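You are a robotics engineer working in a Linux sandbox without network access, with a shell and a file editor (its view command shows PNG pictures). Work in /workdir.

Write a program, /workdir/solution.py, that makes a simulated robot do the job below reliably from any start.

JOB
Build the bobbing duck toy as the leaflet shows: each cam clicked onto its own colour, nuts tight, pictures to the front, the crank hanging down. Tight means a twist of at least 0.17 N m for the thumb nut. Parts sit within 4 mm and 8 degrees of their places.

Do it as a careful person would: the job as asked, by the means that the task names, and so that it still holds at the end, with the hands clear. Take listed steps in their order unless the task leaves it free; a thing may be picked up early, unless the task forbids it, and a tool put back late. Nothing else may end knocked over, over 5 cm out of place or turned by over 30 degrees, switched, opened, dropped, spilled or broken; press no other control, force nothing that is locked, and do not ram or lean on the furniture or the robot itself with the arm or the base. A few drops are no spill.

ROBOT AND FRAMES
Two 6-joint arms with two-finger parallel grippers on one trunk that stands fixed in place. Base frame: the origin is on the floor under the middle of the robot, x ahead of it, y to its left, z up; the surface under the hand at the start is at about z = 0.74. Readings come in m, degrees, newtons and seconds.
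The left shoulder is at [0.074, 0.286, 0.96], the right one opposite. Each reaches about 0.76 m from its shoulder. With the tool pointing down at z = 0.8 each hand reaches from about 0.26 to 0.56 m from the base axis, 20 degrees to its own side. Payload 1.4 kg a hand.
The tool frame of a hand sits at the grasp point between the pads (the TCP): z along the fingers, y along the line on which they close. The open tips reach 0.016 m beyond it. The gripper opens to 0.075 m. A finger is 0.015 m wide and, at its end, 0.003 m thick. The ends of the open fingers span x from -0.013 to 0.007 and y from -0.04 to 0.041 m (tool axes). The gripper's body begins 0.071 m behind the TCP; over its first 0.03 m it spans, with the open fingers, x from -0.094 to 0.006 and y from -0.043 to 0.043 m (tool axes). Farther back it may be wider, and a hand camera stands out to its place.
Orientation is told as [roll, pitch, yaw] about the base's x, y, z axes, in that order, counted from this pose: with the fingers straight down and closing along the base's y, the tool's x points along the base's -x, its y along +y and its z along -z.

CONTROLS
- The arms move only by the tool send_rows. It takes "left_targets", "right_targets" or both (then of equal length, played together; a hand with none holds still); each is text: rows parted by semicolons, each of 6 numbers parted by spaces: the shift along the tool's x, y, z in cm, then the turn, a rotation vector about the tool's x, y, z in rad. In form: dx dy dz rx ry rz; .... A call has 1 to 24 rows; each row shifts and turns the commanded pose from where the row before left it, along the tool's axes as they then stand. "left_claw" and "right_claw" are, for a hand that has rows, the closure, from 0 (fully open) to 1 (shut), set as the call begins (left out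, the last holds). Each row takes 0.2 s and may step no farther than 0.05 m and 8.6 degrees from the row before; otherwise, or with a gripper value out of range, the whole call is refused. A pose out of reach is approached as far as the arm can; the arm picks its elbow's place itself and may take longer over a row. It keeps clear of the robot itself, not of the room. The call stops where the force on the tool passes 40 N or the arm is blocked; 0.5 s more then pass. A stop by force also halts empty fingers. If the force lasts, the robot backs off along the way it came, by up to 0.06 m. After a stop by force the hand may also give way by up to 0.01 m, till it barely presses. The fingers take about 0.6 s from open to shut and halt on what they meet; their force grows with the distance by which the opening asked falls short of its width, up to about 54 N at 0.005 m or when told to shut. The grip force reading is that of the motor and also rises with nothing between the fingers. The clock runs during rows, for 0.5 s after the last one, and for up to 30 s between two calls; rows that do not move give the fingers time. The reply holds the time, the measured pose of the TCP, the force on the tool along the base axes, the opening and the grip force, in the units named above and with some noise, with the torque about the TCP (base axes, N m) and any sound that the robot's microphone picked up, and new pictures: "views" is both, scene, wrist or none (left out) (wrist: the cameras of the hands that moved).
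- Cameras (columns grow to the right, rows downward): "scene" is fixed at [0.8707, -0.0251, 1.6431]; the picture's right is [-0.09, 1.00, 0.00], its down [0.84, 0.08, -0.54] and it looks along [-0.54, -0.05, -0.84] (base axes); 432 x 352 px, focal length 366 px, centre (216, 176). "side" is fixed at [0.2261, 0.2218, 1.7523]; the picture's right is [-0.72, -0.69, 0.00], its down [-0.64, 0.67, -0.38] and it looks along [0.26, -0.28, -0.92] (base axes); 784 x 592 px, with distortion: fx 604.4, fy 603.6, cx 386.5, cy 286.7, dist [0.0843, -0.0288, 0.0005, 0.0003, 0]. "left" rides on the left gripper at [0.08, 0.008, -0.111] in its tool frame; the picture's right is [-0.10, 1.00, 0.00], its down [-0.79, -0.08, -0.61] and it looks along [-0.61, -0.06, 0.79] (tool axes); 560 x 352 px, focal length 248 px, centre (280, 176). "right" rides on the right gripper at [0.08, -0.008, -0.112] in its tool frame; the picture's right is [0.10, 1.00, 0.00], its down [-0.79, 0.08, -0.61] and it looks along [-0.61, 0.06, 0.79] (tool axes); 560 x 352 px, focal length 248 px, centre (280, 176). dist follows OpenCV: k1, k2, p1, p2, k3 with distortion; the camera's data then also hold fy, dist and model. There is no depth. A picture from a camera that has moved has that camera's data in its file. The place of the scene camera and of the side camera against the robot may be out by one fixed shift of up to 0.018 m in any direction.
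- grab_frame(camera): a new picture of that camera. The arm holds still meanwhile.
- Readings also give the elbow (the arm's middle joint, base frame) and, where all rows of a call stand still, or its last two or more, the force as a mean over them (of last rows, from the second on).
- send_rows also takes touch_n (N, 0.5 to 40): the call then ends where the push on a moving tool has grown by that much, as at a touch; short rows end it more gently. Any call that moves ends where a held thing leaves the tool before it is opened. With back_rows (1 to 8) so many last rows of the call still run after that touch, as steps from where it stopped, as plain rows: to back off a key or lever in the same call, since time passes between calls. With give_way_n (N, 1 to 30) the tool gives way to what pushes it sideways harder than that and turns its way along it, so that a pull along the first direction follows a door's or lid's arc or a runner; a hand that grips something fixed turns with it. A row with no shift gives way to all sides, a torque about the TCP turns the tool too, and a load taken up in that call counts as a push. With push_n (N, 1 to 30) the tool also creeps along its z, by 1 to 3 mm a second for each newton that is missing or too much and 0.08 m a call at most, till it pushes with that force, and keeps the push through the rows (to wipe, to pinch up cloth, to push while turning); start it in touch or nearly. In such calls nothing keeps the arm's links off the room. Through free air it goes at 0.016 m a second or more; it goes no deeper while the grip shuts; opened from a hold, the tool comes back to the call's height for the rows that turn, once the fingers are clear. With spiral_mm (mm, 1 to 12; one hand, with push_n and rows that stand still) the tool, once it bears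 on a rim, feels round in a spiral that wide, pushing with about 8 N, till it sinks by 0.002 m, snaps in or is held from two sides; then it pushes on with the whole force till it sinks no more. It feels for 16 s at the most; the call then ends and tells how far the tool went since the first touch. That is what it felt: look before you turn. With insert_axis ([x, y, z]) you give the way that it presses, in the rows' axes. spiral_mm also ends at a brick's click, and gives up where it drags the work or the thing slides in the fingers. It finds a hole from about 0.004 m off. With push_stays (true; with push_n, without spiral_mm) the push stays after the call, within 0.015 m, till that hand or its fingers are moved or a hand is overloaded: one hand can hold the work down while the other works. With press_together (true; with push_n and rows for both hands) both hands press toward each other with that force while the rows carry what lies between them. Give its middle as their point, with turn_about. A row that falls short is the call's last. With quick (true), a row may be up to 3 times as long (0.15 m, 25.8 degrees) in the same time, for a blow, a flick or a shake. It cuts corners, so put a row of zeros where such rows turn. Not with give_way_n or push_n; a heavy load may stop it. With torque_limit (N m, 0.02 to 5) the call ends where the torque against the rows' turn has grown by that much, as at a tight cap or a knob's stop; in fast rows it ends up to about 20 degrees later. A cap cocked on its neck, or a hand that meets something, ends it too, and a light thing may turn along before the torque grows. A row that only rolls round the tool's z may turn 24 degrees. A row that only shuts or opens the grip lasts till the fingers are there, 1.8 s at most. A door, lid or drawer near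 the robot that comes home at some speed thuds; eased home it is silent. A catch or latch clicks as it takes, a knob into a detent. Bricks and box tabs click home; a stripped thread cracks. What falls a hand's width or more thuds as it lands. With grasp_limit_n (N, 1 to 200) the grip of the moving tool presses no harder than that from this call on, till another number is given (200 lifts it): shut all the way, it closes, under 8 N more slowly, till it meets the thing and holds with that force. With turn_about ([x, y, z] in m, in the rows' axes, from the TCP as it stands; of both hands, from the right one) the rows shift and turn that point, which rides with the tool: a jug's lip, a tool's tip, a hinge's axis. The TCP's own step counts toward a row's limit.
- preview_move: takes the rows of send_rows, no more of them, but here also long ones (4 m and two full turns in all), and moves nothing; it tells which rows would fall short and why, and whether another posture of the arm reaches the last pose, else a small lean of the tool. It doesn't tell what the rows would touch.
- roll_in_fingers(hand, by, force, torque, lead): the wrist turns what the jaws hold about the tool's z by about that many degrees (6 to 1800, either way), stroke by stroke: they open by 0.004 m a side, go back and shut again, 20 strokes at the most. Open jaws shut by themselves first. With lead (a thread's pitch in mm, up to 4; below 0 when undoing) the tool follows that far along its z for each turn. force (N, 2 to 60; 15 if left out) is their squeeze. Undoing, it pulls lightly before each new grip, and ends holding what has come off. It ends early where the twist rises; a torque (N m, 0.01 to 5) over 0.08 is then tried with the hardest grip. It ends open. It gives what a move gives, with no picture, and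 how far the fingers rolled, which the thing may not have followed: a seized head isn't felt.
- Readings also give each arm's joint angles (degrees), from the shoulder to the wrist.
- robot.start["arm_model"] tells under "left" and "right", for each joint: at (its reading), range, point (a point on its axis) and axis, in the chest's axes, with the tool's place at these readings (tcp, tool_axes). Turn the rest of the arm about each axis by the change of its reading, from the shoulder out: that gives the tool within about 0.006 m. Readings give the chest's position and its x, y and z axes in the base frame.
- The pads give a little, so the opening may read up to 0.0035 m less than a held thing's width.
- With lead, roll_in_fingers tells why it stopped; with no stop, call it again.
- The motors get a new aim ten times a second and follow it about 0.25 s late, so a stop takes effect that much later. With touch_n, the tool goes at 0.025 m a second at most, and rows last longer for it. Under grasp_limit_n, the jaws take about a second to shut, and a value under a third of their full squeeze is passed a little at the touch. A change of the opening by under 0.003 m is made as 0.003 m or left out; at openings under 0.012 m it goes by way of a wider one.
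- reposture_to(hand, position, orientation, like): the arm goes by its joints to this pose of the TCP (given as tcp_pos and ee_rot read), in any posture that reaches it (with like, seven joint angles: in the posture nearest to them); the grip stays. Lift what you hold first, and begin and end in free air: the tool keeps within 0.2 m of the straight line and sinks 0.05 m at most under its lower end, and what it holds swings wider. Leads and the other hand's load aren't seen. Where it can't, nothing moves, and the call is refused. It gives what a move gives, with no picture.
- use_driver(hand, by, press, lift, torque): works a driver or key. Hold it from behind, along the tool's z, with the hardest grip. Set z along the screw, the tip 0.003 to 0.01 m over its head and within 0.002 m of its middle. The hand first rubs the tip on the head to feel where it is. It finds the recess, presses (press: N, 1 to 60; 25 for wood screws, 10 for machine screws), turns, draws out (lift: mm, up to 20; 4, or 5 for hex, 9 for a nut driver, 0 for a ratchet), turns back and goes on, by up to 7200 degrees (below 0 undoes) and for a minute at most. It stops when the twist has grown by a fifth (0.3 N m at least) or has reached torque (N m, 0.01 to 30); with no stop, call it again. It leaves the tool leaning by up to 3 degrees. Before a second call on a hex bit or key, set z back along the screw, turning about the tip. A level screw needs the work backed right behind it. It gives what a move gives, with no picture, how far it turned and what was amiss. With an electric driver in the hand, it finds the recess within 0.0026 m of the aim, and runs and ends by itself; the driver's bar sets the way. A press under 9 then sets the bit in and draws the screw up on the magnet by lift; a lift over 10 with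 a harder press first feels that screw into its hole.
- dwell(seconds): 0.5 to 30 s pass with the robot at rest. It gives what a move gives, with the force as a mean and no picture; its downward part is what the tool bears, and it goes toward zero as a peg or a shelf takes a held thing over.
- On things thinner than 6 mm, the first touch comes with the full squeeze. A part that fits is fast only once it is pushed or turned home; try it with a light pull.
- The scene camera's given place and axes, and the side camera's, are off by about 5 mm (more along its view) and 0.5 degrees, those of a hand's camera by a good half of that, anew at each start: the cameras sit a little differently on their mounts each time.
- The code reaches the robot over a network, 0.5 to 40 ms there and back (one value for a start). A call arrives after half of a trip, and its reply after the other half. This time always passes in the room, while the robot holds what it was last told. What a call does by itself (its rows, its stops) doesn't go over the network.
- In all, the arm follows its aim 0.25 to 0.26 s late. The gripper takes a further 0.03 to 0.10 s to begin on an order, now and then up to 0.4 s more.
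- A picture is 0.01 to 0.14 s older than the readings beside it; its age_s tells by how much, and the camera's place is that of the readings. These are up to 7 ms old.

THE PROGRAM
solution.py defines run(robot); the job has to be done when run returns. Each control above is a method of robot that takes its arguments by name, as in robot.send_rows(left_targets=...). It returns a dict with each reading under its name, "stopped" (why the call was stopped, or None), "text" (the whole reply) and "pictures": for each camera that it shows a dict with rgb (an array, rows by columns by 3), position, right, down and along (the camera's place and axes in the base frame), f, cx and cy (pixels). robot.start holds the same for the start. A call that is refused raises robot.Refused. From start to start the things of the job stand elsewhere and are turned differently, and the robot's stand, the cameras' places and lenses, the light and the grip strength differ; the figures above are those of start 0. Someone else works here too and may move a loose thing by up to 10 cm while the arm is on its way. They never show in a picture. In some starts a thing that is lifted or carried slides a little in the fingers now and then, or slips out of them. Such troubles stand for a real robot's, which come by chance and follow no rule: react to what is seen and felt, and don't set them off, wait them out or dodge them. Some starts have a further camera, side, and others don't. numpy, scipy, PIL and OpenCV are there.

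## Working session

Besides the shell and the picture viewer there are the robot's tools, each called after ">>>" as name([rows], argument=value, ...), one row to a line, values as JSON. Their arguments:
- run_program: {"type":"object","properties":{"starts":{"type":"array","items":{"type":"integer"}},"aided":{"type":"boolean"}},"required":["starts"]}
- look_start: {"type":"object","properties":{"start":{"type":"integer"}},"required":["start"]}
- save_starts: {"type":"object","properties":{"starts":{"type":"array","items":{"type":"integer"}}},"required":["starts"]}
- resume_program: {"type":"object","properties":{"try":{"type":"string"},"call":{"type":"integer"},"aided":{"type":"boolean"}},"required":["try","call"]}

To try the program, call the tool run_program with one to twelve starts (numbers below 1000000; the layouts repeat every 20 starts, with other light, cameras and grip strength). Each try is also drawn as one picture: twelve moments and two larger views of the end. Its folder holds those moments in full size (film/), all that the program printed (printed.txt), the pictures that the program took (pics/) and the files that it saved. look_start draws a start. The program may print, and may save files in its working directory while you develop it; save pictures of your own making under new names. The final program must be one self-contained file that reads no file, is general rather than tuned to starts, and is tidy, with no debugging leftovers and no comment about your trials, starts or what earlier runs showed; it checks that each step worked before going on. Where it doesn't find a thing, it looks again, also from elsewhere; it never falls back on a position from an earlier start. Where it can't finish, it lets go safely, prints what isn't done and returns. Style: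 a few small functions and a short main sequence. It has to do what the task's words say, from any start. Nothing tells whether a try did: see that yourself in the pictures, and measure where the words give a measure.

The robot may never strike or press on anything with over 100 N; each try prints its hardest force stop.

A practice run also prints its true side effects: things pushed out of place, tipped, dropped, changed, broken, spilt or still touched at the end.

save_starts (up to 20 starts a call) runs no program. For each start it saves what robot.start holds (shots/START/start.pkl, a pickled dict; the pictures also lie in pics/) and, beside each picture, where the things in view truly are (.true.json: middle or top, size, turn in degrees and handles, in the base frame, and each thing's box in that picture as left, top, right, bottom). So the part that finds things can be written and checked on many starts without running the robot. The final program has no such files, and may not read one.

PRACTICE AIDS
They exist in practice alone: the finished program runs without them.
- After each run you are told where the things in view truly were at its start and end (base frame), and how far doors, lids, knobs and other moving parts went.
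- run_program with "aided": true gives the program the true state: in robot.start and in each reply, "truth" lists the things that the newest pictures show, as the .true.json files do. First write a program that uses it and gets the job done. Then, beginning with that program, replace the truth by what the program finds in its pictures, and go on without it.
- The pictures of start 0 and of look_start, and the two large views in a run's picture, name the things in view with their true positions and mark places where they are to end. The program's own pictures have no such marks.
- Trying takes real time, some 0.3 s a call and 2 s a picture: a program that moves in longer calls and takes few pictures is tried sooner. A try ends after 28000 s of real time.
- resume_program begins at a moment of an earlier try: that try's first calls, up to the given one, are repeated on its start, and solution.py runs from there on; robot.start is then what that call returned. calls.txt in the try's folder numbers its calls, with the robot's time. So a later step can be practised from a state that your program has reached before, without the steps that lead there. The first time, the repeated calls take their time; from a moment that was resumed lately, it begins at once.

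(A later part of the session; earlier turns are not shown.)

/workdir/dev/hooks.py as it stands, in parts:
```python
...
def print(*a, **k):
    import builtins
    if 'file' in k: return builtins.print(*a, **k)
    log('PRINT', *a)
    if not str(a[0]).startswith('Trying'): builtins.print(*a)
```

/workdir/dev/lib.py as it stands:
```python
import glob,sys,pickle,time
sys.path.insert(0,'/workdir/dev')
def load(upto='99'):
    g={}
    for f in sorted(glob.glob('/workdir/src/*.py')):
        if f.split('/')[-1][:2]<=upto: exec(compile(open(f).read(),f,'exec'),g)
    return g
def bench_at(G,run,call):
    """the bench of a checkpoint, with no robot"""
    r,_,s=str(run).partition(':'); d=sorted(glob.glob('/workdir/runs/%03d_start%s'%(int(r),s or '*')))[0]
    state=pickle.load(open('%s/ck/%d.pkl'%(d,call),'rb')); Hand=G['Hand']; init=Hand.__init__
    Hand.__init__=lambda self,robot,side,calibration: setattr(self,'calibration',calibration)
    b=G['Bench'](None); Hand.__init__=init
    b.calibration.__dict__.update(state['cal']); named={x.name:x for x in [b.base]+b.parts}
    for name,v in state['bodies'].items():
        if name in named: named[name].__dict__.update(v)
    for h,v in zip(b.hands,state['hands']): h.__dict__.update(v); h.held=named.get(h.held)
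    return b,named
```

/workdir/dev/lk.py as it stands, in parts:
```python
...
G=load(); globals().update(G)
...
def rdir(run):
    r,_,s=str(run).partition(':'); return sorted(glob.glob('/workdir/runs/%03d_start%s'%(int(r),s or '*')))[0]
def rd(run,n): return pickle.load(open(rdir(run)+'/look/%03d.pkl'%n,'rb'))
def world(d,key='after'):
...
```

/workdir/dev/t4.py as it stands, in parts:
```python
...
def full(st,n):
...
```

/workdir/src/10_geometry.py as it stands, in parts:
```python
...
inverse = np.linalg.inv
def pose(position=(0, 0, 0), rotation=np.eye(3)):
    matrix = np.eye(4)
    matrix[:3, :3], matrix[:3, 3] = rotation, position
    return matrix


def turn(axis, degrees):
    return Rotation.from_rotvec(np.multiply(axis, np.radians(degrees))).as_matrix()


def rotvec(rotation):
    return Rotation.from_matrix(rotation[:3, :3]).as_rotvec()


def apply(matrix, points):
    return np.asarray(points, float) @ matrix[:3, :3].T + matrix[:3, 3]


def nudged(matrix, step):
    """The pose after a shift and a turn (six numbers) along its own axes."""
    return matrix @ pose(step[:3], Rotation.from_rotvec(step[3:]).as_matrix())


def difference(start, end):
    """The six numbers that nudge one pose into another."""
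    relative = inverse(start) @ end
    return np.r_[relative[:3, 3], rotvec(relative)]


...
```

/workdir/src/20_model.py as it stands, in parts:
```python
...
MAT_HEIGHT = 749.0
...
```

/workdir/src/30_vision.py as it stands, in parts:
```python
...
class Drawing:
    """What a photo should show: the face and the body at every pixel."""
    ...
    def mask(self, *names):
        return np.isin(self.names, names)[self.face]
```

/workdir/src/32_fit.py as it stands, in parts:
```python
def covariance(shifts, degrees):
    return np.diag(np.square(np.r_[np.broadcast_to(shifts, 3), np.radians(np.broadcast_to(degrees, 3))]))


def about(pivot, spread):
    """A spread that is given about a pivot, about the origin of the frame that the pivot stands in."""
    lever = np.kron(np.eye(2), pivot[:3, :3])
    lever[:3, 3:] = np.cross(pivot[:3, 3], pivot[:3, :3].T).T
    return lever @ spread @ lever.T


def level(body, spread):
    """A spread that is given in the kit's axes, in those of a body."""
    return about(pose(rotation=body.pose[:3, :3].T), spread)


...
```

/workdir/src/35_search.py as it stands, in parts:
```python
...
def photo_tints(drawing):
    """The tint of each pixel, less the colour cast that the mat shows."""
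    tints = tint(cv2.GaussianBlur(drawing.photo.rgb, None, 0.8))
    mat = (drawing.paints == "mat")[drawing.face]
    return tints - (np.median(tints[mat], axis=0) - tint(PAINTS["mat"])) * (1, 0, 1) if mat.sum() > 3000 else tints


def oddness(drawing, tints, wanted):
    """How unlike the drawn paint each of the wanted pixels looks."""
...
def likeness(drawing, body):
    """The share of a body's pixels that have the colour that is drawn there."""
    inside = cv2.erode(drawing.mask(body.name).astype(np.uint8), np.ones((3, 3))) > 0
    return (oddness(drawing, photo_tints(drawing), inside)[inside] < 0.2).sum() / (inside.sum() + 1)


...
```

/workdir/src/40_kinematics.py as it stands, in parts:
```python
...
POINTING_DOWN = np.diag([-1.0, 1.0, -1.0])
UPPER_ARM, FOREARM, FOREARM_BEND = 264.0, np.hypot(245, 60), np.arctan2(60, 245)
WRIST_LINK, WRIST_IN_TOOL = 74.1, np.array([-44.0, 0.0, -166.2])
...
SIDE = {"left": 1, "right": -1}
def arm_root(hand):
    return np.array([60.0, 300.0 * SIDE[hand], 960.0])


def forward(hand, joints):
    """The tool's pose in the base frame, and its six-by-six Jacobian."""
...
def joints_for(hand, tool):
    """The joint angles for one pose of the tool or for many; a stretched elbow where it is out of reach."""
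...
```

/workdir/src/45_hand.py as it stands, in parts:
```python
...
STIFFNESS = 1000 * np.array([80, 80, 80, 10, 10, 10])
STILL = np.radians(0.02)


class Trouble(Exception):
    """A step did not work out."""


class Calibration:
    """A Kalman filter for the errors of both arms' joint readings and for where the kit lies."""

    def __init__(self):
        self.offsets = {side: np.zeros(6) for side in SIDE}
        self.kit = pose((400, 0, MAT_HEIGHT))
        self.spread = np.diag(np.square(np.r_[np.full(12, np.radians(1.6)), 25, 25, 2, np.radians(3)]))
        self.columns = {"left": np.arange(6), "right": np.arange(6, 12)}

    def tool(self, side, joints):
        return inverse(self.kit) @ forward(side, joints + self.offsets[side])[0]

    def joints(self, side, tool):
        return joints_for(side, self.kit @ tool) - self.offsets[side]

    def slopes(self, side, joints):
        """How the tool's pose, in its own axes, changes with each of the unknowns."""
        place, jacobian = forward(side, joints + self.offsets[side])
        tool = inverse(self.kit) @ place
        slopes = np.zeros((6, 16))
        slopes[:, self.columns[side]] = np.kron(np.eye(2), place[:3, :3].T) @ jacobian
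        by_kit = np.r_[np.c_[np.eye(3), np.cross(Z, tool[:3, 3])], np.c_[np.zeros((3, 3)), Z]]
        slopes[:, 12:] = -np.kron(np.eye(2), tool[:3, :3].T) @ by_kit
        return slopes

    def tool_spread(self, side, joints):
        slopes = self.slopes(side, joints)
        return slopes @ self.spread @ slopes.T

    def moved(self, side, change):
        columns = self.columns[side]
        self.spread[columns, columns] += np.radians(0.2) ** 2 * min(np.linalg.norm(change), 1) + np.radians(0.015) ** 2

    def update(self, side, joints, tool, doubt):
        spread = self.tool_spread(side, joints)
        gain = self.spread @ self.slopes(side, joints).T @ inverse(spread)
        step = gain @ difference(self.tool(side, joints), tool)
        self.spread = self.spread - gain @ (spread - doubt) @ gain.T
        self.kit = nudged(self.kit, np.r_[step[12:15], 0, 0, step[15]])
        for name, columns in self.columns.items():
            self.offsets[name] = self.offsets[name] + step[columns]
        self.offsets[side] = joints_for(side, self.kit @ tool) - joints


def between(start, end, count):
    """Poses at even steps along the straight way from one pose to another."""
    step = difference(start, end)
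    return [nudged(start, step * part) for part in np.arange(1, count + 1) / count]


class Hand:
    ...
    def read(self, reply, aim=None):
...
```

```bash
cd /workdir/dev && cat > t15.py <<'EOF'
from lk import *
for run,n,name in (('35:1',48,'left nut'),('35:1',50,'left nut'),('35:1',44,'left nut'),('35:0',47,'left nut'),('35:0',76,'left nut')):
    ph,B=world(rd(run,n)); D=Drawing(ph,list(B.values())); b=B[name]
    inside=cv2.erode(D.mask(name).astype(np.uint8),np.ones((3,3)))>0; odd=oddness(D,photo_tints(D),inside)
    print(run,n,'like %.2f'%likeness(D,b),[(p,(m:=inside&(D.paints==p)[D.face]).sum(),np.median(ph.rgb[m],0),'%.2f'%np.median(odd[m])) for p in ('brass','olive','hole')],np.median(ph.rgb[(D.paints=='mat')[D.face]],0))
import glob
for d,c in (('035_start0',273),('035_start1',222),('035_start7',181),('035_start10',289)):
    s=pickle.load(open('/workdir/runs/%s/ck/%d.pkl'%(d,c),'rb')); print(d,s['cal']['kit'][:3,3],np.sqrt(np.diag(s['cal']['spread']))[12:15])
EOF
python3 t15.py
```

```text
35:1 48 like 0.33 [('brass', np.int64(877), array([58., 43.,  8.], dtype=float32), '0.25'), ('olive', np.int64(167), array([54., 57., 25.], dtype=float32), '0.10'), ('hole', np.int64(52), array([18., 16.,  0.], dtype=float32), '0.44')] [118. 148. 136.]
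35:1 50 like 0.75 [('brass', np.int64(887), array([102.,  77.,  22.], dtype=float32), '0.15'), ('olive', np.int64(148), array([62., 66., 32.], dtype=float32), '0.09'), ('hole', np.int64(48), array([21., 17.,  0.], dtype=float32), '0.46')] [121. 150. 137.]
35:1 44 like 0.64 [('brass', np.int64(1111), array([95., 71., 20.], dtype=float32), '0.17'), ('olive', np.int64(319), array([72., 82., 36.], dtype=float32), '0.16'), ('hole', np.int64(68), array([20., 18.,  1.], dtype=float32), '0.42')] [131. 171. 156.]
35:0 47 like 0.91 [('brass', np.int64(898), array([178. , 143.5,  52. ], dtype=float32), '0.08'), ('olive', np.int64(149), array([56., 64., 31.], dtype=float32), '0.11'), ('hole', np.int64(53), array([28., 25.,  0.], dtype=float32), '0.58')] [118. 155. 146.]
35:0 76 like 0.48 [('brass', np.int64(1001), array([63., 50., 12.], dtype=float32), '0.21'), ('olive', np.int64(316), array([82. , 87.5, 52.5], dtype=float32), '0.17'), ('hole', np.int64(28), array([40. , 29.5,  4.5], dtype=float32), '0.48')] [112. 154. 147.]
035_start0 [412.17 -60.94 749.46] [0.5  0.72 0.73]
035_start1 [403.98  59.33 749.22] [0.47 0.68 0.79]
035_start7 [ 351.08 -112.44  750.6 ] [0.47 0.66 0.88]
035_start10 [460.06 -61.73 749.27] [0.39 0.49 0.76]
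```

```bash
cd /workdir/dev && cat > t16.py <<'EOF'
from lk import *
from scipy.optimize import least_squares
TRUE={0:(409,-60),1:(409,40),7:(359,-110),10:(459,-60)}
for s,c in TRUE.items():
    L=[pickle.load(open(f,'rb')) for f in sorted(glob.glob(rdir('35:%d'%s)+'/look/*.pkl'))[:48]]
    obs=[(d['side'],d['joints'],d['camera_after']@inverse(d['mount'])) for d in L if np.abs(d['camera_after']-d['camera']).max()>0]
    def res(v,obs):
        kit=pose(v[12:15],turn(Z,np.degrees(v[15]))); out=[v[:12]/np.radians(1.6),[(v[14]-749)/2]]
        for side,q,t in obs:
            o=v[:6] if side=='left' else v[6:12]
            out.append(difference(inverse(kit)@forward(side,q+o)[0],t)/np.r_[1.2,1.2,1.2,np.radians([.3,.3,.3])])
        return np.concatenate(out)
    for n in (4,12,24,48):
        r=least_squares(res,np.r_[np.zeros(12),400,0,749,0],args=(obs[:n],),x_scale=np.r_[np.full(12,.01),5,5,1,.01])
        print(s,n,'batch',r.x[12:14]-c,'yaw %.2f'%np.degrees(r.x[15]),'rms %.2f'%np.sqrt(np.mean(r.fun**2)),'filter',L[min(n,len(L)-1)]['kit'][:2,3]-c,'%.2f'%np.degrees(rotvec(L[min(n,len(L)-1)]['kit'])[2]))
    print(np.degrees(r.x[:12]))
EOF
python3 t16.py
```

```text
0 4 batch [ 1.58 -0.25] yaw -0.46 rms 0.45 filter [1.92 1.48] -0.12
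0 12 batch [ 2.15 -3.54] yaw -0.52 rms 0.80 filter [ 2.9  -0.49] -0.34
0 24 batch [ 2.19 -2.55] yaw -0.52 rms 0.79 filter [ 2.47 -1.31] -0.42
0 48 batch [ 2.02 -1.6 ] yaw -0.59 rms 0.94 filter [ 3.17 -0.95] -0.30
[-0.5   0.02  0.   -0.94  0.22 -0.32 -1.2  -0.29  0.81 -0.61  1.94 -0.27]
1 4 batch [-8.29 15.8 ] yaw 3.18 rms 0.85 filter [-4.1  14.73] 2.62
1 12 batch [-9.81 17.31] yaw 3.38 rms 0.87 filter [-8.14 16.59] 3.17
1 24 batch [-8.73 19.43] yaw 3.55 rms 0.85 filter [-5.4  19.49] 3.71
1 48 batch [-8.58 20.62] yaw 3.53 rms 0.94 filter [-5.28 19.16] 3.70
[ 3.85 -0.02  1.73  4.53 -0.03  2.02  3.7   0.17 -0.2  -2.84 -1.27 -0.11]
7 4 batch [-10.42  -0.09] yaw -0.02 rms 0.54 filter [-13.33   6.1 ] 1.36
7 12 batch [-8.75 -2.65] yaw 0.07 rms 0.71 filter [-8.43 -3.23] -0.02
7 24 batch [-9.7  -1.66] yaw 0.12 rms 0.81 filter [-8.45 -2.74] -0.05
7 48 batch [-10.08  -1.53] yaw 0.05 rms 0.84 filter [-7.93 -2.44] 0.01
[-0.73  0.28  0.36  1.58  0.99 -1.81  0.44  0.11  0.66  1.49 -0.93  2.35]
10 4 batch [-2.14 -1.24] yaw -0.44 rms 0.49 filter [-2.75  2.36] 0.11
10 12 batch [ 0.13 -4.72] yaw -0.97 rms 0.87 filter [ 1.1  -1.96] -0.71
10 24 batch [ 0.3  -4.72] yaw -1.00 rms 0.78 filter [ 0.68 -2.51] -0.75
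10 48 batch [ 0.83 -3.66] yaw -1.02 rms 0.73 filter [ 1.02 -1.8 ] -0.75
[-1.29  0.51 -0.76 -0.71  1.52 -2.74 -1.08  0.13  0.18  0.68  0.46 -3.09]
```

```bash
cd /workdir/dev && cat > t17.py <<'EOF'
from lk import *
from scipy.optimize import least_squares
TRUE={0:(409,-60),1:(409,40),7:(359,-110),10:(459,-60)}
W=np.r_[1.2,1.2,1.2,np.radians([.3,.3,.3])]
for s,c in TRUE.items():
    L=[pickle.load(open(f,'rb')) for f in sorted(glob.glob(rdir('35:%d'%s)+'/look/*.pkl'))[:52]]
    kit=pose((*c,749))
    for side in SIDE:
        obs=[(d['joints'],kit@d['camera_after']@inverse(d['mount'])) for d in L if d['side']==side and np.abs(d['camera_after']-d['camera']).max()>0]
        e=np.array([(t-forward(side,q)[0])[:3,3] for q,t in obs]); r=np.degrees([difference(forward(side,q)[0],t)[3:] for q,t in obs])
        print(s,side,len(obs),'raw pos err mean',e.mean(0),'sd',e.std(0),'rot(tool axes)',r.mean(0),'sd',r.std(0))
        for name,mask in (('joints','j'),('tool','t'),('base','b'),('j+tool','jt'),('j+base','jb'),('j+t+b','jtb')):
            def res(v):
                o,t6,b6=v[:6]*('j' in mask),v[6:12]*('t' in mask),v[12:]*('b' in mask); R=pose(arm_root(side))
                Bm=nudged(R,b6)@inverse(R)
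                return np.concatenate([v/np.r_[np.full(6,.04),[10]*3,[.05]*3,[10]*3,[.03]*3]]+[difference(nudged(Bm@forward(side,q+o)[0],t6),t)/W for q,t in obs])
            r=least_squares(res,np.zeros(18),x_scale=np.r_[np.full(6,.04),[10]*3,[.05]*3,[10]*3,[.03]*3]); v=r.x*np.r_[[57.3]*6,[1]*3,[57.3]*3,[1]*3,[57.3]*3]
            print('    %-7s rms %.2f'%(name,np.sqrt(np.mean(r.fun[18:]**2))),*[v[6*i:6*i+6].round(1) for i,k in enumerate('jtb') if k in mask])
EOF
python3 t17.py
```

```text
0 left 11 raw pos err mean [-1.7  -2.    0.48] sd [0.65 0.86 1.78] rot(tool axes) [-0.27 -0.62  0.4 ] sd [0.64 0.52 0.33]
    joints  rms 1.01 [-0.4 -0.8  1.5 -1.6  0.4  0.1]
    tool    rms 1.52 [-0.8 -1.8 -0.1 -0.3 -0.6  0.4]
    base    rms 0.73 [-2.7 -0.8 -7.1 -0.1 -1.1 -0.2]
    j+tool  rms 0.95 [-0.5 -0.7  1.6 -2.   0.6  0.1] [ 0.1 -0.2 -1.9  0.2  0.1 -0.1]
    j+base  rms 0.41 [-0.   1.   0.1 -1.3 -0.3 -0. ] [-5.6  0.2  0.7  0.1 -1.1 -0. ]
    j+t+b   rms 0.35 [ 0.   0.6 -0.2 -1.3 -0.3 -0. ] [-0.3 -0.2 -1.7  0.2  0.3  0. ] [-6.6 -0.  -2.   0.3 -0.7  0. ]
0 right 41 raw pos err mean [-1.4  -1.78 -1.93] sd [1.19 1.64 1.81] rot(tool axes) [-0.84 -0.52  0.86] sd [0.66 1.55 0.18]
    joints  rms 1.03 [-0.9 -0.3  1.  -0.7  2.  -0. ]
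    tool    rms 2.54 [ 1.1  1.6  1.5 -0.8 -0.5  0.9]
    base    rms 2.16 [-2.  -1.1 -2.7  1.2  0.5 -0.5]
    j+tool  rms 0.91 [-1.  -0.4  1.2 -1.   2.   0. ] [-0.3  0.7 -0.1 -0.1  0.4 -0.1]
    j+base  rms 0.51 [-0.5  1.3  0.3 -0.4  2.7 -0.2] [-1.5 -2.6 -0.8 -0.1 -1.5 -0.3]
    j+t+b   rms 0.33 [-0.5  1.   0.6 -0.6  2.7 -0.1] [-1.1  0.3 -1.6 -0.1  0.2  0.1] [-0.9 -3.  -2.8 -0.1 -1.5 -0.3]
1 left 25 raw pos err mean [ 2.63 17.36 -9.3 ] sd [5.23 9.46 3.29] rot(tool axes) [ 3.33  3.85 -3.11] sd [2.83 1.67 1.02]
    joints  rms 3.36 [ 1.9  4.  -5.   7.2 -0.1  0.6]
    tool    rms 6.54 [18.  -1.4  4.2  3.3  3.8 -3.1]
    base    rms 5.62 [ 5.9  1.1 32.4  3.1  4.7  1.6]
    j+tool  rms 3.06 [ 1.9  3.8 -5.6  7.1  0.3  0.3] [ 3.1 -5.   3.4  1.1  0.4 -0.2]
    j+base  rms 0.45 [ 0.2  0.9  0.9  5.1 -0.5  2.1] [23.   2.2 -1.6  0.1 -0.9  0.1]
    j+t+b   rms 0.41 [ 0.2  1.   0.7  5.2 -0.6  0.9] [-0.3 -1.2 -1.8 -0.1 -0.  -1.3] [23.2  2.  -3.7  0.1 -0.9  0.1]
1 right 27 raw pos err mean [-1.29  4.87  0.47] sd [1.95 2.99 0.95] rot(tool axes) [ 0.   -0.74 -0.05] sd [2.97 0.92 0.6 ]
    joints  rms 1.50 [ 1.2 -1.8  3.  -4.  -1.4 -1.1]
    tool    rms 4.62 [-3.2  2.3  0.2  0.  -0.7 -0. ]
    base    rms 1.72 [ -7.4   4.  -17.7   0.2  -3.    0.1]
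    j+tool  rms 1.25 [ 1.1 -1.9  3.6 -4.6 -1.4 -0.4] [-1.2  1.5 -1.2 -0.   0.6  0.6]
    j+base  rms 0.46 [ 0.2  1.7 -0.5 -2.7 -0.5 -0.3] [-13.8  -0.6  -0.4   0.   -1.7   0.1]
    j+t+b   rms 0.27 [ 0.1  1.1 -0.3 -2.9 -0.7 -0.1] [-0.6  0.2 -1.6 -0.1  0.3  0.1] [-13.8   0.3  -1.9  -0.1  -1.2   0.1]
7 left 6 raw pos err mean [ 2.75  4.59 -1.66] sd [2.48 2.03 0.9 ] rot(tool axes) [-0.44  2.24  2.6 ] sd [0.85 0.45 0.11]
    joints  rms 1.44 [ 0.1  1.9 -2.5  2.7  1.  -2.7]
    tool    rms 1.84 [ 3.   4.1  1.6 -0.4  2.2  2.6]
    base    rms 2.74 [11.5 12.4 11.3  1.8  1.1 -1.9]
    j+tool  rms 1.00 [ 0.2  1.3 -2.9  2.6  1.1 -1.1] [ 3.2 -1.1  5.1  0.4  1.1  1.8]
    j+base  rms 0.25 [-0.2  1.1  0.6  1.4  0.5 -2.3] [ 8.8 -1.2  1.1 -0.1 -1.1 -0.1]
    j+t+b   rms 0.20 [-0.1  0.7  0.7  1.   0.5 -1. ] [ 0.6  0.7 -1.  -0.   0.4  1.4] [ 8.3 -1.1  0.6  0.1 -0.7 -0.1]
7 right 29 raw pos err mean [ 1.73 -1.64 -2.82] sd [1.81 4.19 1.96] rot(tool axes) [-0.3   1.61 -2.65] sd [1.38 0.94 0.78]
    joints  rms 1.70 [ 0.1  1.7 -1.8  2.3 -0.9  2.6]
    tool    rms 2.88 [ 2.9 -2.5  2.4 -0.3  1.6 -2.6]
    base    rms 3.64 [ 7.2 -7.3  6.5 -1.4  1.2  1.5]
    j+tool  rms 1.55 [ 0.2  1.3 -2.1  2.9 -0.7  1. ] [ 1.8 -1.6  3.6  0.1  0.4 -1.5]
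    j+base  rms 0.41 [ 0.2  1.   0.1  2.  -0.6  2.3] [ 8.4  1.8 -2.2 -0.1 -1.1  0.1]
    j+t+b   rms 0.35 [ 0.2  0.8  0.3  2.  -0.5  0.9] [-0.6 -1.1 -0.5  0.1  0.1 -1.4] [ 8.9  1.5 -2.9 -0.1 -1.1  0.1]
10 left 14 raw pos err mean [-0.28 -3.43 -0.66] sd [1.09 1.29 2.62] rot(tool axes) [-1.22 -0.04  3.25] sd [0.42 1.08 0.36]
    joints  rms 1.15 [-1.  -0.6  1.3 -1.7  1.8 -2.2]
    tool    rms 2.15 [-1.4 -0.6  1.8 -1.2 -0.   3.2]
    base    rms 2.54 [  1.9   4.5 -13.9   1.   -2.4  -1.3]
    j+tool  rms 1.00 [-1.1 -0.2  1.5 -2.5  1.7 -0.8] [-0.1  0.8 -4.4 -0.1  0.2  1.2]
    j+base  rms 0.36 [-0.2  1.3 -0.  -1.3  0.8 -2.5] [-6.3 -2.7  0.8  0.2 -1.3 -0.1]
    j+t+b   rms 0.29 [-0.2  0.9 -0.  -1.6  0.7 -1. ] [-0.2  0.9 -1.8  0.   0.3  1.5] [-6.6 -2.8 -1.   0.4 -0.9 -0.1]
10 right 38 raw pos err mean [-1.01 -3.9  -2.42] sd [2.89 2.   1.2 ] rot(tool axes) [-0.46  0.34  3.24] sd [0.82 0.45 0.15]
    joints  rms 0.94 [-0.6  0.6 -0.5  1.   0.5 -2.6]
    tool    rms 2.08 [ 1.3  3.1  1.3 -0.5  0.3  3.2]
    base    rms 3.07 [-3.9  9.7  5.5  0.1  1.2 -2. ]
    j+tool  rms 0.84 [-0.7  0.6 -0.4  0.8  0.5 -1. ] [-0.6  2.2 -0.6 -0.1  0.1  1.5]
    j+base  rms 0.43 [-0.   1.  -0.4  1.   0.8 -3.2] [ 2.3 -4.5 -1.5 -0.1 -0.8 -0. ]
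    j+t+b   rms 0.33 [-0.1  0.8 -0.2  1.   0.8 -1.3] [-0.9  1.7 -1.1 -0.   0.   1.9] [ 2.8 -3.9 -3.2 -0.1 -0.8 -0. ]
```

```bash
cd /workdir/dev && cat > t18.py <<'EOF'
from lk import *
from scipy.optimize import least_squares
TRUE={0:(409,-60),1:(409,40),7:(359,-110),10:(459,-60)}
W=np.r_[.6,.6,.6,np.radians([.15,.15,.15])]
ARMS=[]
for s,c in TRUE.items():
    L=[pickle.load(open(f,'rb')) for f in sorted(glob.glob(rdir('35:%d'%s)+'/look/*.pkl'))[:56]]
    kit=pose((*c,749))
    for side in SIDE:
        obs=[(d['joints'],kit@d['camera_after']@inverse(d['mount']),d['held']) for d in L if d['side']==side and np.abs(d['camera_after']-d['camera']).max()>0 and d['held']!='pond deck']
        q=np.array([o[0] for o in obs]); T=np.array([o[1] for o in obs])
        g=[]
        for j in q:
            t,J=forward(side,j); w=apply(t,WRIST_IN_TOOL); Jw=J[2]+np.cross(J[3:].T,w-t[:3,3])[:,2]; c_=apply(t,(-44,0,-110)); Jc=J[2]+np.cross(J[3:].T,c_-t[:3,3])[:,2]
            g.append([-Jw[1]/400,-Jw[2]/250,-Jc[3]/100,-Jc[4]/100])
        ARMS.append((s,side,q,T,np.array(g)))
def R(axis,a): return Rotation.from_rotvec(np.outer(a,axis)).as_matrix()
def fk(side,q,c):
    links=((0,0,0),(20+c[0],0,0),(0,0,UPPER_ARM+c[1]),(245+c[2],0,60+c[3]),(0,0,-WRIST_LINK+c[4]),(0,0,0)); a=q-np.radians([0,0,90,90,0,0])
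    P=np.zeros((len(q),3)); M=np.tile(np.eye(3),(len(q),1,1))
    for l,ax,an in zip(links,(Z,Y,Y,Y,X,Z),a.T): P=P+M@np.array(l,float); M=M@R(ax,an)
    M=M@POINTING_DOWN; return P+M@(-WRIST_IN_TOOL+c[5:8]),M
def fit(usec,useg,usetilt,usetool,show=False):
    def res(v):
        c=v[:8]*usec; gk=v[8:12]*useg; out=[v[:8]/5,v[8:12]/2]
        for k,(s,side,q,T,g) in enumerate(ARMS):
            u=v[12+17*k:12+17*k+17]; qq=q+np.radians(u[:6]); qq[:,1:5]+=np.radians(g*gk)
            P,M=fk(side,qq,c); B=Rotation.from_rotvec(np.radians([u[9],u[10],0])*usetilt).as_matrix()
            P=P+M@(u[11:14]*usetool); M=M@Rotation.from_rotvec(np.radians(u[14:17])*usetool).as_matrix()
            P=P@B.T+arm_root(side)+u[6:9]; M=B@M
            out.append(u/np.r_[[3]*6,[20]*3,2,2,[1]*3,[.2]*3]); out.append(((P-T[:,:3,3])/W[:3]).ravel()); out.append((Rotation.from_matrix(M@T[:,:3,:3].transpose(0,2,1)).as_rotvec()/W[3:]).ravel())
        return np.concatenate(out)
    r=least_squares(res,np.zeros(12+17*len(ARMS))); n=6*sum(len(a[2]) for a in ARMS)
    print('links',np.max(usec),'grav',useg,'tilt',usetilt,'tool',usetool,'rms %.2f'%np.sqrt(2*r.cost/n),r.x[:8].round(1),r.x[8:12].round(2))
    if show:
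        for k,a in enumerate(ARMS): print('   ',a[0],a[1][0],r.x[12+17*k:12+17*k+11].round(1))
    return r.x
fit(0,0,0,0); v=fit(0,0,1,0,1); fit(np.r_[[0]*7,1],0,1,0); fit(1,0,1,0); fit(0,1,1,0,1); fit(1,1,1,0); fit(1,1,1,1); fit(1,1,0,1)
print('error at reference poses')
for x,z in ((300,800),(400,800),(400,900),(350,950),(400,1000),(450,850),(500,850),(450,950)):
    E=[]
    for k,(s,side,q,T,g) in enumerate(ARMS):
        u=v[12+17*k:12+17*k+17]; j=joints_for(side,pose((x,300*SIDE[side],z),POINTING_DOWN)); P,M=fk(side,j[None]+np.radians(u[:6]),np.zeros(8))
        E.append(P[0]@Rotation.from_rotvec(np.radians([u[9],u[10],0])).as_matrix().T+arm_root(side)+u[6:9]-(x,300*SIDE[side],z))
    print(x,z,np.mean(E,0),np.std(E,0))
EOF
time python3 t18.py
```

```text
links 0 grav 0 tilt 0 tool 0 rms 1.71 [0. 0. 0. 0. 0. 0. 0. 0.] [0. 0. 0. 0.]
links 0 grav 0 tilt 1 tool 0 rms 0.93 [0. 0. 0. 0. 0. 0. 0. 0.] [0. 0. 0. 0.]
    0 l [-0.   1.1  0.1 -1.3 -0.3 -0.  -5.7  0.2  1.1  0.1 -1.1]
    0 r [-0.8  1.2  0.4 -0.5  2.7 -0.2 -1.3 -2.5 -0.7 -0.1 -1.5]
    1 l [ 0.2  1.   0.6  5.3 -0.6  2.2 23.   2.4 -2.5  0.  -0.9]
    1 r [  0.3   1.8  -0.5  -2.8  -0.6  -0.3 -13.9  -0.7  -0.3   0.1  -1.7]
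    7 l [-0.3  1.2  0.5  1.5  0.5 -2.3  8.7 -1.3  0.4 -0.1 -1.1]
    7 r [ 0.3  1.   0.1  2.1 -0.6  2.3  8.4  1.8 -2.3 -0.1 -1.1]
    10 l [-0.3  1.1 -0.1 -1.3  0.8 -2.5 -6.7 -2.9  0.9  0.3 -1.1]
    10 r [-0.   1.  -0.4  1.   0.8 -3.2  2.5 -4.7 -1.6 -0.1 -0.8]
links 1 grav 0 tilt 1 tool 0 rms 0.93 [ 0.   0.   0.   0.   0.   0.   0.  -0.4] [ 0. -0.  0. -0.]
links 1 grav 0 tilt 1 tool 0 rms 0.80 [-0.9  0.1 -0.9  0.6  0.7 -1.   0.1 -1.2] [-0.  0. -0. -0.]
links 0 grav 1 tilt 1 tool 0 rms 0.84 [0. 0. 0. 0. 0. 0. 0. 0.] [0.09 0.17 0.33 0.77]
    0 l [-0.   0.6 -0.2 -1.3 -0.4 -0.  -5.7  0.2  0.4  0.2 -0.8]
    0 r [-0.8  1.1  0.2 -0.5  2.7 -0.2 -1.3 -2.3 -0.7 -0.1 -1.4]
    1 l [ 0.2  0.8  0.5  5.2 -0.6  2.2 23.3  2.5 -2.7  0.1 -0.9]
    1 r [  0.2   1.4  -0.6  -2.9  -0.7  -0.2 -14.2   0.    0.2   0.   -1.3]
    7 l [-0.3  1.1  0.4  1.4  0.5 -2.3  8.9 -1.2  0.7 -0.1 -1.1]
    7 r [ 0.3  0.9 -0.1  2.  -0.6  2.4  8.4  2.2 -2.4 -0.  -1.1]
    10 l [-0.3  0.7 -0.  -1.6  0.7 -2.4 -6.  -2.6  1.1  0.4 -1. ]
    10 r [-0.   0.8 -0.5  0.9  0.8 -3.2  2.6 -4.4 -1.7 -0.1 -0.8]
links 1 grav 1 tilt 1 tool 0 rms 0.66 [-1.4 -0.  -0.1  0.7  0.1 -1.   0.1  0.5] [0.15 0.3  0.39 1.14]
links 1 grav 1 tilt 1 tool 1 rms 0.55 [-0.8 -0.1 -0.3  0.6  0.3 -0.8 -0.1  0.3] [0.28 0.16 0.29 0.97]
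links 1 grav 1 tilt 0 tool 1 rms 1.22 [-1.7  0.2 -1.4 -0.1  0.8 -0.8 -0.3  0.3] [ 0.68 -0.23  0.31  0.87]
error at reference poses
300 800 [-0.66  0.17  0.27] [1.39 0.85 0.58]
400 800 [-0.62  0.05  0.22] [1.18 0.37 0.43]
400 900 [-0.5   0.03  0.18] [0.77 0.39 0.28]
350 950 [-0.46  0.09  0.18] [0.66 0.63 0.29]
400 1000 [-0.36  0.02  0.17] [0.52 0.53 0.27]
450 850 [-0.53 -0.02  0.18] [0.83 0.35 0.31]
500 850 [-0.47 -0.09  0.16] [0.64 0.54 0.34]
450 950 [-0.4  -0.04  0.17] [0.52 0.44 0.28]
real	0m26.391s
user	0m32.412s
sys	0m0.315s
```

```bash
cd /workdir && cp -r src tmp/src_035 && python3 - <<'EOF'
import re
p='src/45_hand.py'; s=open(p).read()
a=s.index('class Calibration:'); b=s.index('def between(')
s=s[:a]+'''class Calibration:
    """A Kalman filter for the errors of both arms' joint readings, for how each arm stands, and for where the kit lies.

    An arm stands so that its errors cancel where the tool is held straight ahead of the shoulder.
    """

    def __init__(self):
        self.kit = pose((400, 0, MAT_HEIGHT))
        self.spots = {side: pose((430, 300 * SIDE[side], 1000)) for side in SIDE}
        self.columns = {"left": np.arange(12), "right": np.arange(12, 24)}
        self.offsets, self.footings, spreads = {}, {}, []
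        for side, spot in self.spots.items():
            jacobian = forward(side, joints_for(side, spot @ pose(rotation=POINTING_DOWN)))[1]
            tie = -np.r_[jacobian[:3], np.outer(Y, SHOULDER_PLAY > 0)]
            self.offsets[side], self.footings[side] = SHOULDER_PLAY, nudged(spot, tie @ SHOULDER_PLAY)
            root = np.r_[np.eye(6), tie] * JOINT_ERRORS
            spreads.append(root @ root.T + block_diag(np.zeros((6, 6)), covariance(1, 0.2)))
        self.spread = block_diag(*spreads, np.diag(np.square([40, 40, 2, np.radians(3)])))

    def frame(self, side):
        """The base frame as an arm has it, in the kit frame."""
        return inverse(self.kit) @ self.footings[side] @ inverse(self.spots[side])

    def tool(self, side, joints):
        return self.frame(side) @ forward(side, joints + self.offsets[side] + droop(joints))[0]

    def joints(self, side, tool):
        joints = joints_for(side, inverse(self.frame(side)) @ tool) - self.offsets[side]
        return joints - droop(joints - droop(joints))

    def slopes(self, side, joints):
        """How the tool's pose, in its own axes, changes with each of the unknowns."""
        place, jacobian = forward(side, joints + self.offsets[side])
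        to_tool = inverse(self.tool(side, joints))
        slopes = np.zeros((6, len(self.spread)))
        slopes[:, self.columns[side]] = np.c_[np.kron(np.eye(2), place[:3, :3].T) @ jacobian, lever(inverse(place) @ self.spots[side])]
        slopes[:, -4:] = -lever(to_tool)[:, [0, 1, 2, 5]]
        return slopes

    def tool_spread(self, side, joints):
        slopes = self.slopes(side, joints)
        return slopes @ self.spread @ slopes.T

    def moved(self, side, change):
        columns = self.columns[side][:6]
        self.spread[columns, columns] += np.radians(WANDER) ** 2 * min(np.linalg.norm(change), 1) + np.radians(0.015) ** 2

    def update(self, side, joints, tool, doubt):
        spread = self.tool_spread(side, joints)
        gain = self.spread @ self.slopes(side, joints).T @ inverse(spread)
        step = gain @ difference(self.tool(side, joints), tool)
        self.spread = self.spread - gain @ (spread - doubt) @ gain.T
        self.kit = nudged(self.kit, np.r_[step[-4:-1], 0, 0, step[-1]])
        for name, columns in self.columns.items():
            self.offsets[name] = self.offsets[name] + step[columns[:6]]
            self.footings[name] = nudged(self.footings[name], step[columns[6:]])
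        self.offsets[side] = self.offsets[side] + self.joints(side, tool) - joints


'''+s[b:]
s=s.replace('''STILL = np.radians(0.02)
''','''STILL = np.radians(0.02)
JOINT_ERRORS = np.radians([0.4, 0.4, 0.5, 2.5, 1.5, 2.5])
SHOULDER_PLAY = np.radians([0, 1.2, 0, 0, 0, 0])
WANDER = 0.12
DROOP = np.radians([0, 0, 0, 0.4, 0.5, 0])


def droop(joints):
    """How far the weight of a leaning hand bends its wrist."""
    _, shoulder, elbow, wrist, lean, _ = joints.T
    return -DROOP * np.sin(np.array([0 * lean] * 3 + [shoulder + elbow + wrist - np.pi, lean, 0 * lean])).T
''')
open(p,'w').write(s)
p='src/32_fit.py'; s=open(p).read()
if 'def about' not in s: p='src/31_edges.py'; s=open(p).read()
a=s.index('def about('); b=s.index('def level(')
s=s[:a]+'''def lever(pivot):
    """Turns a nudge of a pivot into one about the origin of the frame that the pivot stands in."""
    matrix = np.kron(np.eye(2), pivot[:3, :3])
    matrix[:3, 3:] = np.cross(pivot[:3, 3], pivot[:3, :3].T).T
    return matrix


def about(pivot, spread):
    return lever(pivot) @ spread @ lever(pivot).T


'''+s[b:]
open(p,'w').write(s)
EOF
cd dev && cat > t19.py <<'EOF'
from lk import *
TRUE={0:(409,-60),1:(409,40),7:(359,-110),10:(459,-60)}
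DATA={s:[pickle.load(open(f,'rb')) for f in sorted(glob.glob(rdir('35:%d'%s)+'/look/*.pkl'))[:64]] for s in TRUE}
def replay(show=False):
    E=[];M=[]
    for s,c in TRUE.items():
        cal=Calibration(); cal.kit=pose((c[0]+10,c[1]-10,749)); last={}; n={'left':0,'right':0}
        for d in DATA[s]:
            if np.abs(d['camera_after']-d['camera']).max()==0: continue
            side,q,t=d['side'],d['joints'],d['camera_after']@inverse(d['mount']); ch=np.linalg.norm(q-last.get(side,q))
            cal.moved(side,q-last.get(side,q)); [cal.moved(side,q*0) for _ in range(4)]; last[side]=q; n[side]+=1
            e=difference(cal.tool(side,q),t)
            if n[side]>2 and ch>.3: E.append(e); M.append(e@inverse(cal.tool_spread(side,q))@e)
            cal.update(side,q,t,covariance(.25,.06))
        if show: print(s,cal.kit[:3,3]-(*c,749),np.degrees(rotvec(cal.kit)[2]).round(2))
    E=np.array(E); return 'n %d pos %.2f max %.1f rot %.2f maha %.1f'%(len(E),np.sqrt((E[:,:3]**2).sum(1).mean()),np.linalg.norm(E[:,:3],axis=1).max(),np.degrees(np.sqrt((E[:,3:]**2).sum(1).mean())),np.mean(M)/6)
old=[difference(d['camera']@inverse(d['mount']),d['camera_after']@inverse(d['mount'])) for s in TRUE for d in DATA[s][4:]]; old=np.array([e for e in old if np.linalg.norm(e[:3])>1.2]); print('old',len(old),np.sqrt((old[:,:3]**2).sum(1).mean()))
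print(replay(1))
for w in (.06,.12,.2):
    for d4,d5 in ((0,0),(.4,.5),(.4,1),(.8,1),(0,1)):
        G['WANDER']=w; G['DROOP']=np.radians([0,0,0,d4,d5,0]); print(w,d4,d5,replay())
EOF
python3 t19.py
```

```text
old 70 3.8433872760412244
0 [0.81 0.79 0.23] 0.16
1 [0.79 0.4  0.7 ] 0.04
7 [0.38 0.21 0.08] 0.18
10 [0.23 0.37 0.37] 0.04
n 86 pos 1.63 max 4.4 rot 0.29 maha 1.2
0.06 0 0 n 86 pos 1.54 max 3.7 rot 0.34 maha 2.8
0.06 0.4 0.5 n 86 pos 1.51 max 3.3 rot 0.27 maha 2.2
0.06 0.4 1 n 86 pos 1.70 max 3.7 rot 0.31 maha 2.6
0.06 0.8 1 n 86 pos 1.65 max 3.5 rot 0.30 maha 2.6
0.06 0 1 n 86 pos 1.80 max 4.5 rot 0.35 maha 2.9
0.12 0 0 n 86 pos 1.66 max 4.5 rot 0.36 maha 1.5
0.12 0.4 0.5 n 86 pos 1.63 max 4.4 rot 0.29 maha 1.2
0.12 0.4 1 n 86 pos 1.82 max 4.3 rot 0.33 maha 1.3
0.12 0.8 1 n 86 pos 1.76 max 4.2 rot 0.31 maha 1.3
0.12 0 1 n 86 pos 1.93 max 4.5 rot 0.36 maha 1.5
0.2 0 0 n 86 pos 1.73 max 4.5 rot 0.36 maha 0.8
0.2 0.4 0.5 n 86 pos 1.71 max 4.6 rot 0.29 maha 0.6
0.2 0.4 1 n 86 pos 1.91 max 4.6 rot 0.33 maha 0.7
0.2 0.8 1 n 86 pos 1.85 max 4.7 rot 0.31 maha 0.7
0.2 0 1 n 86 pos 2.02 max 5.3 rot 0.37 maha 0.7
```

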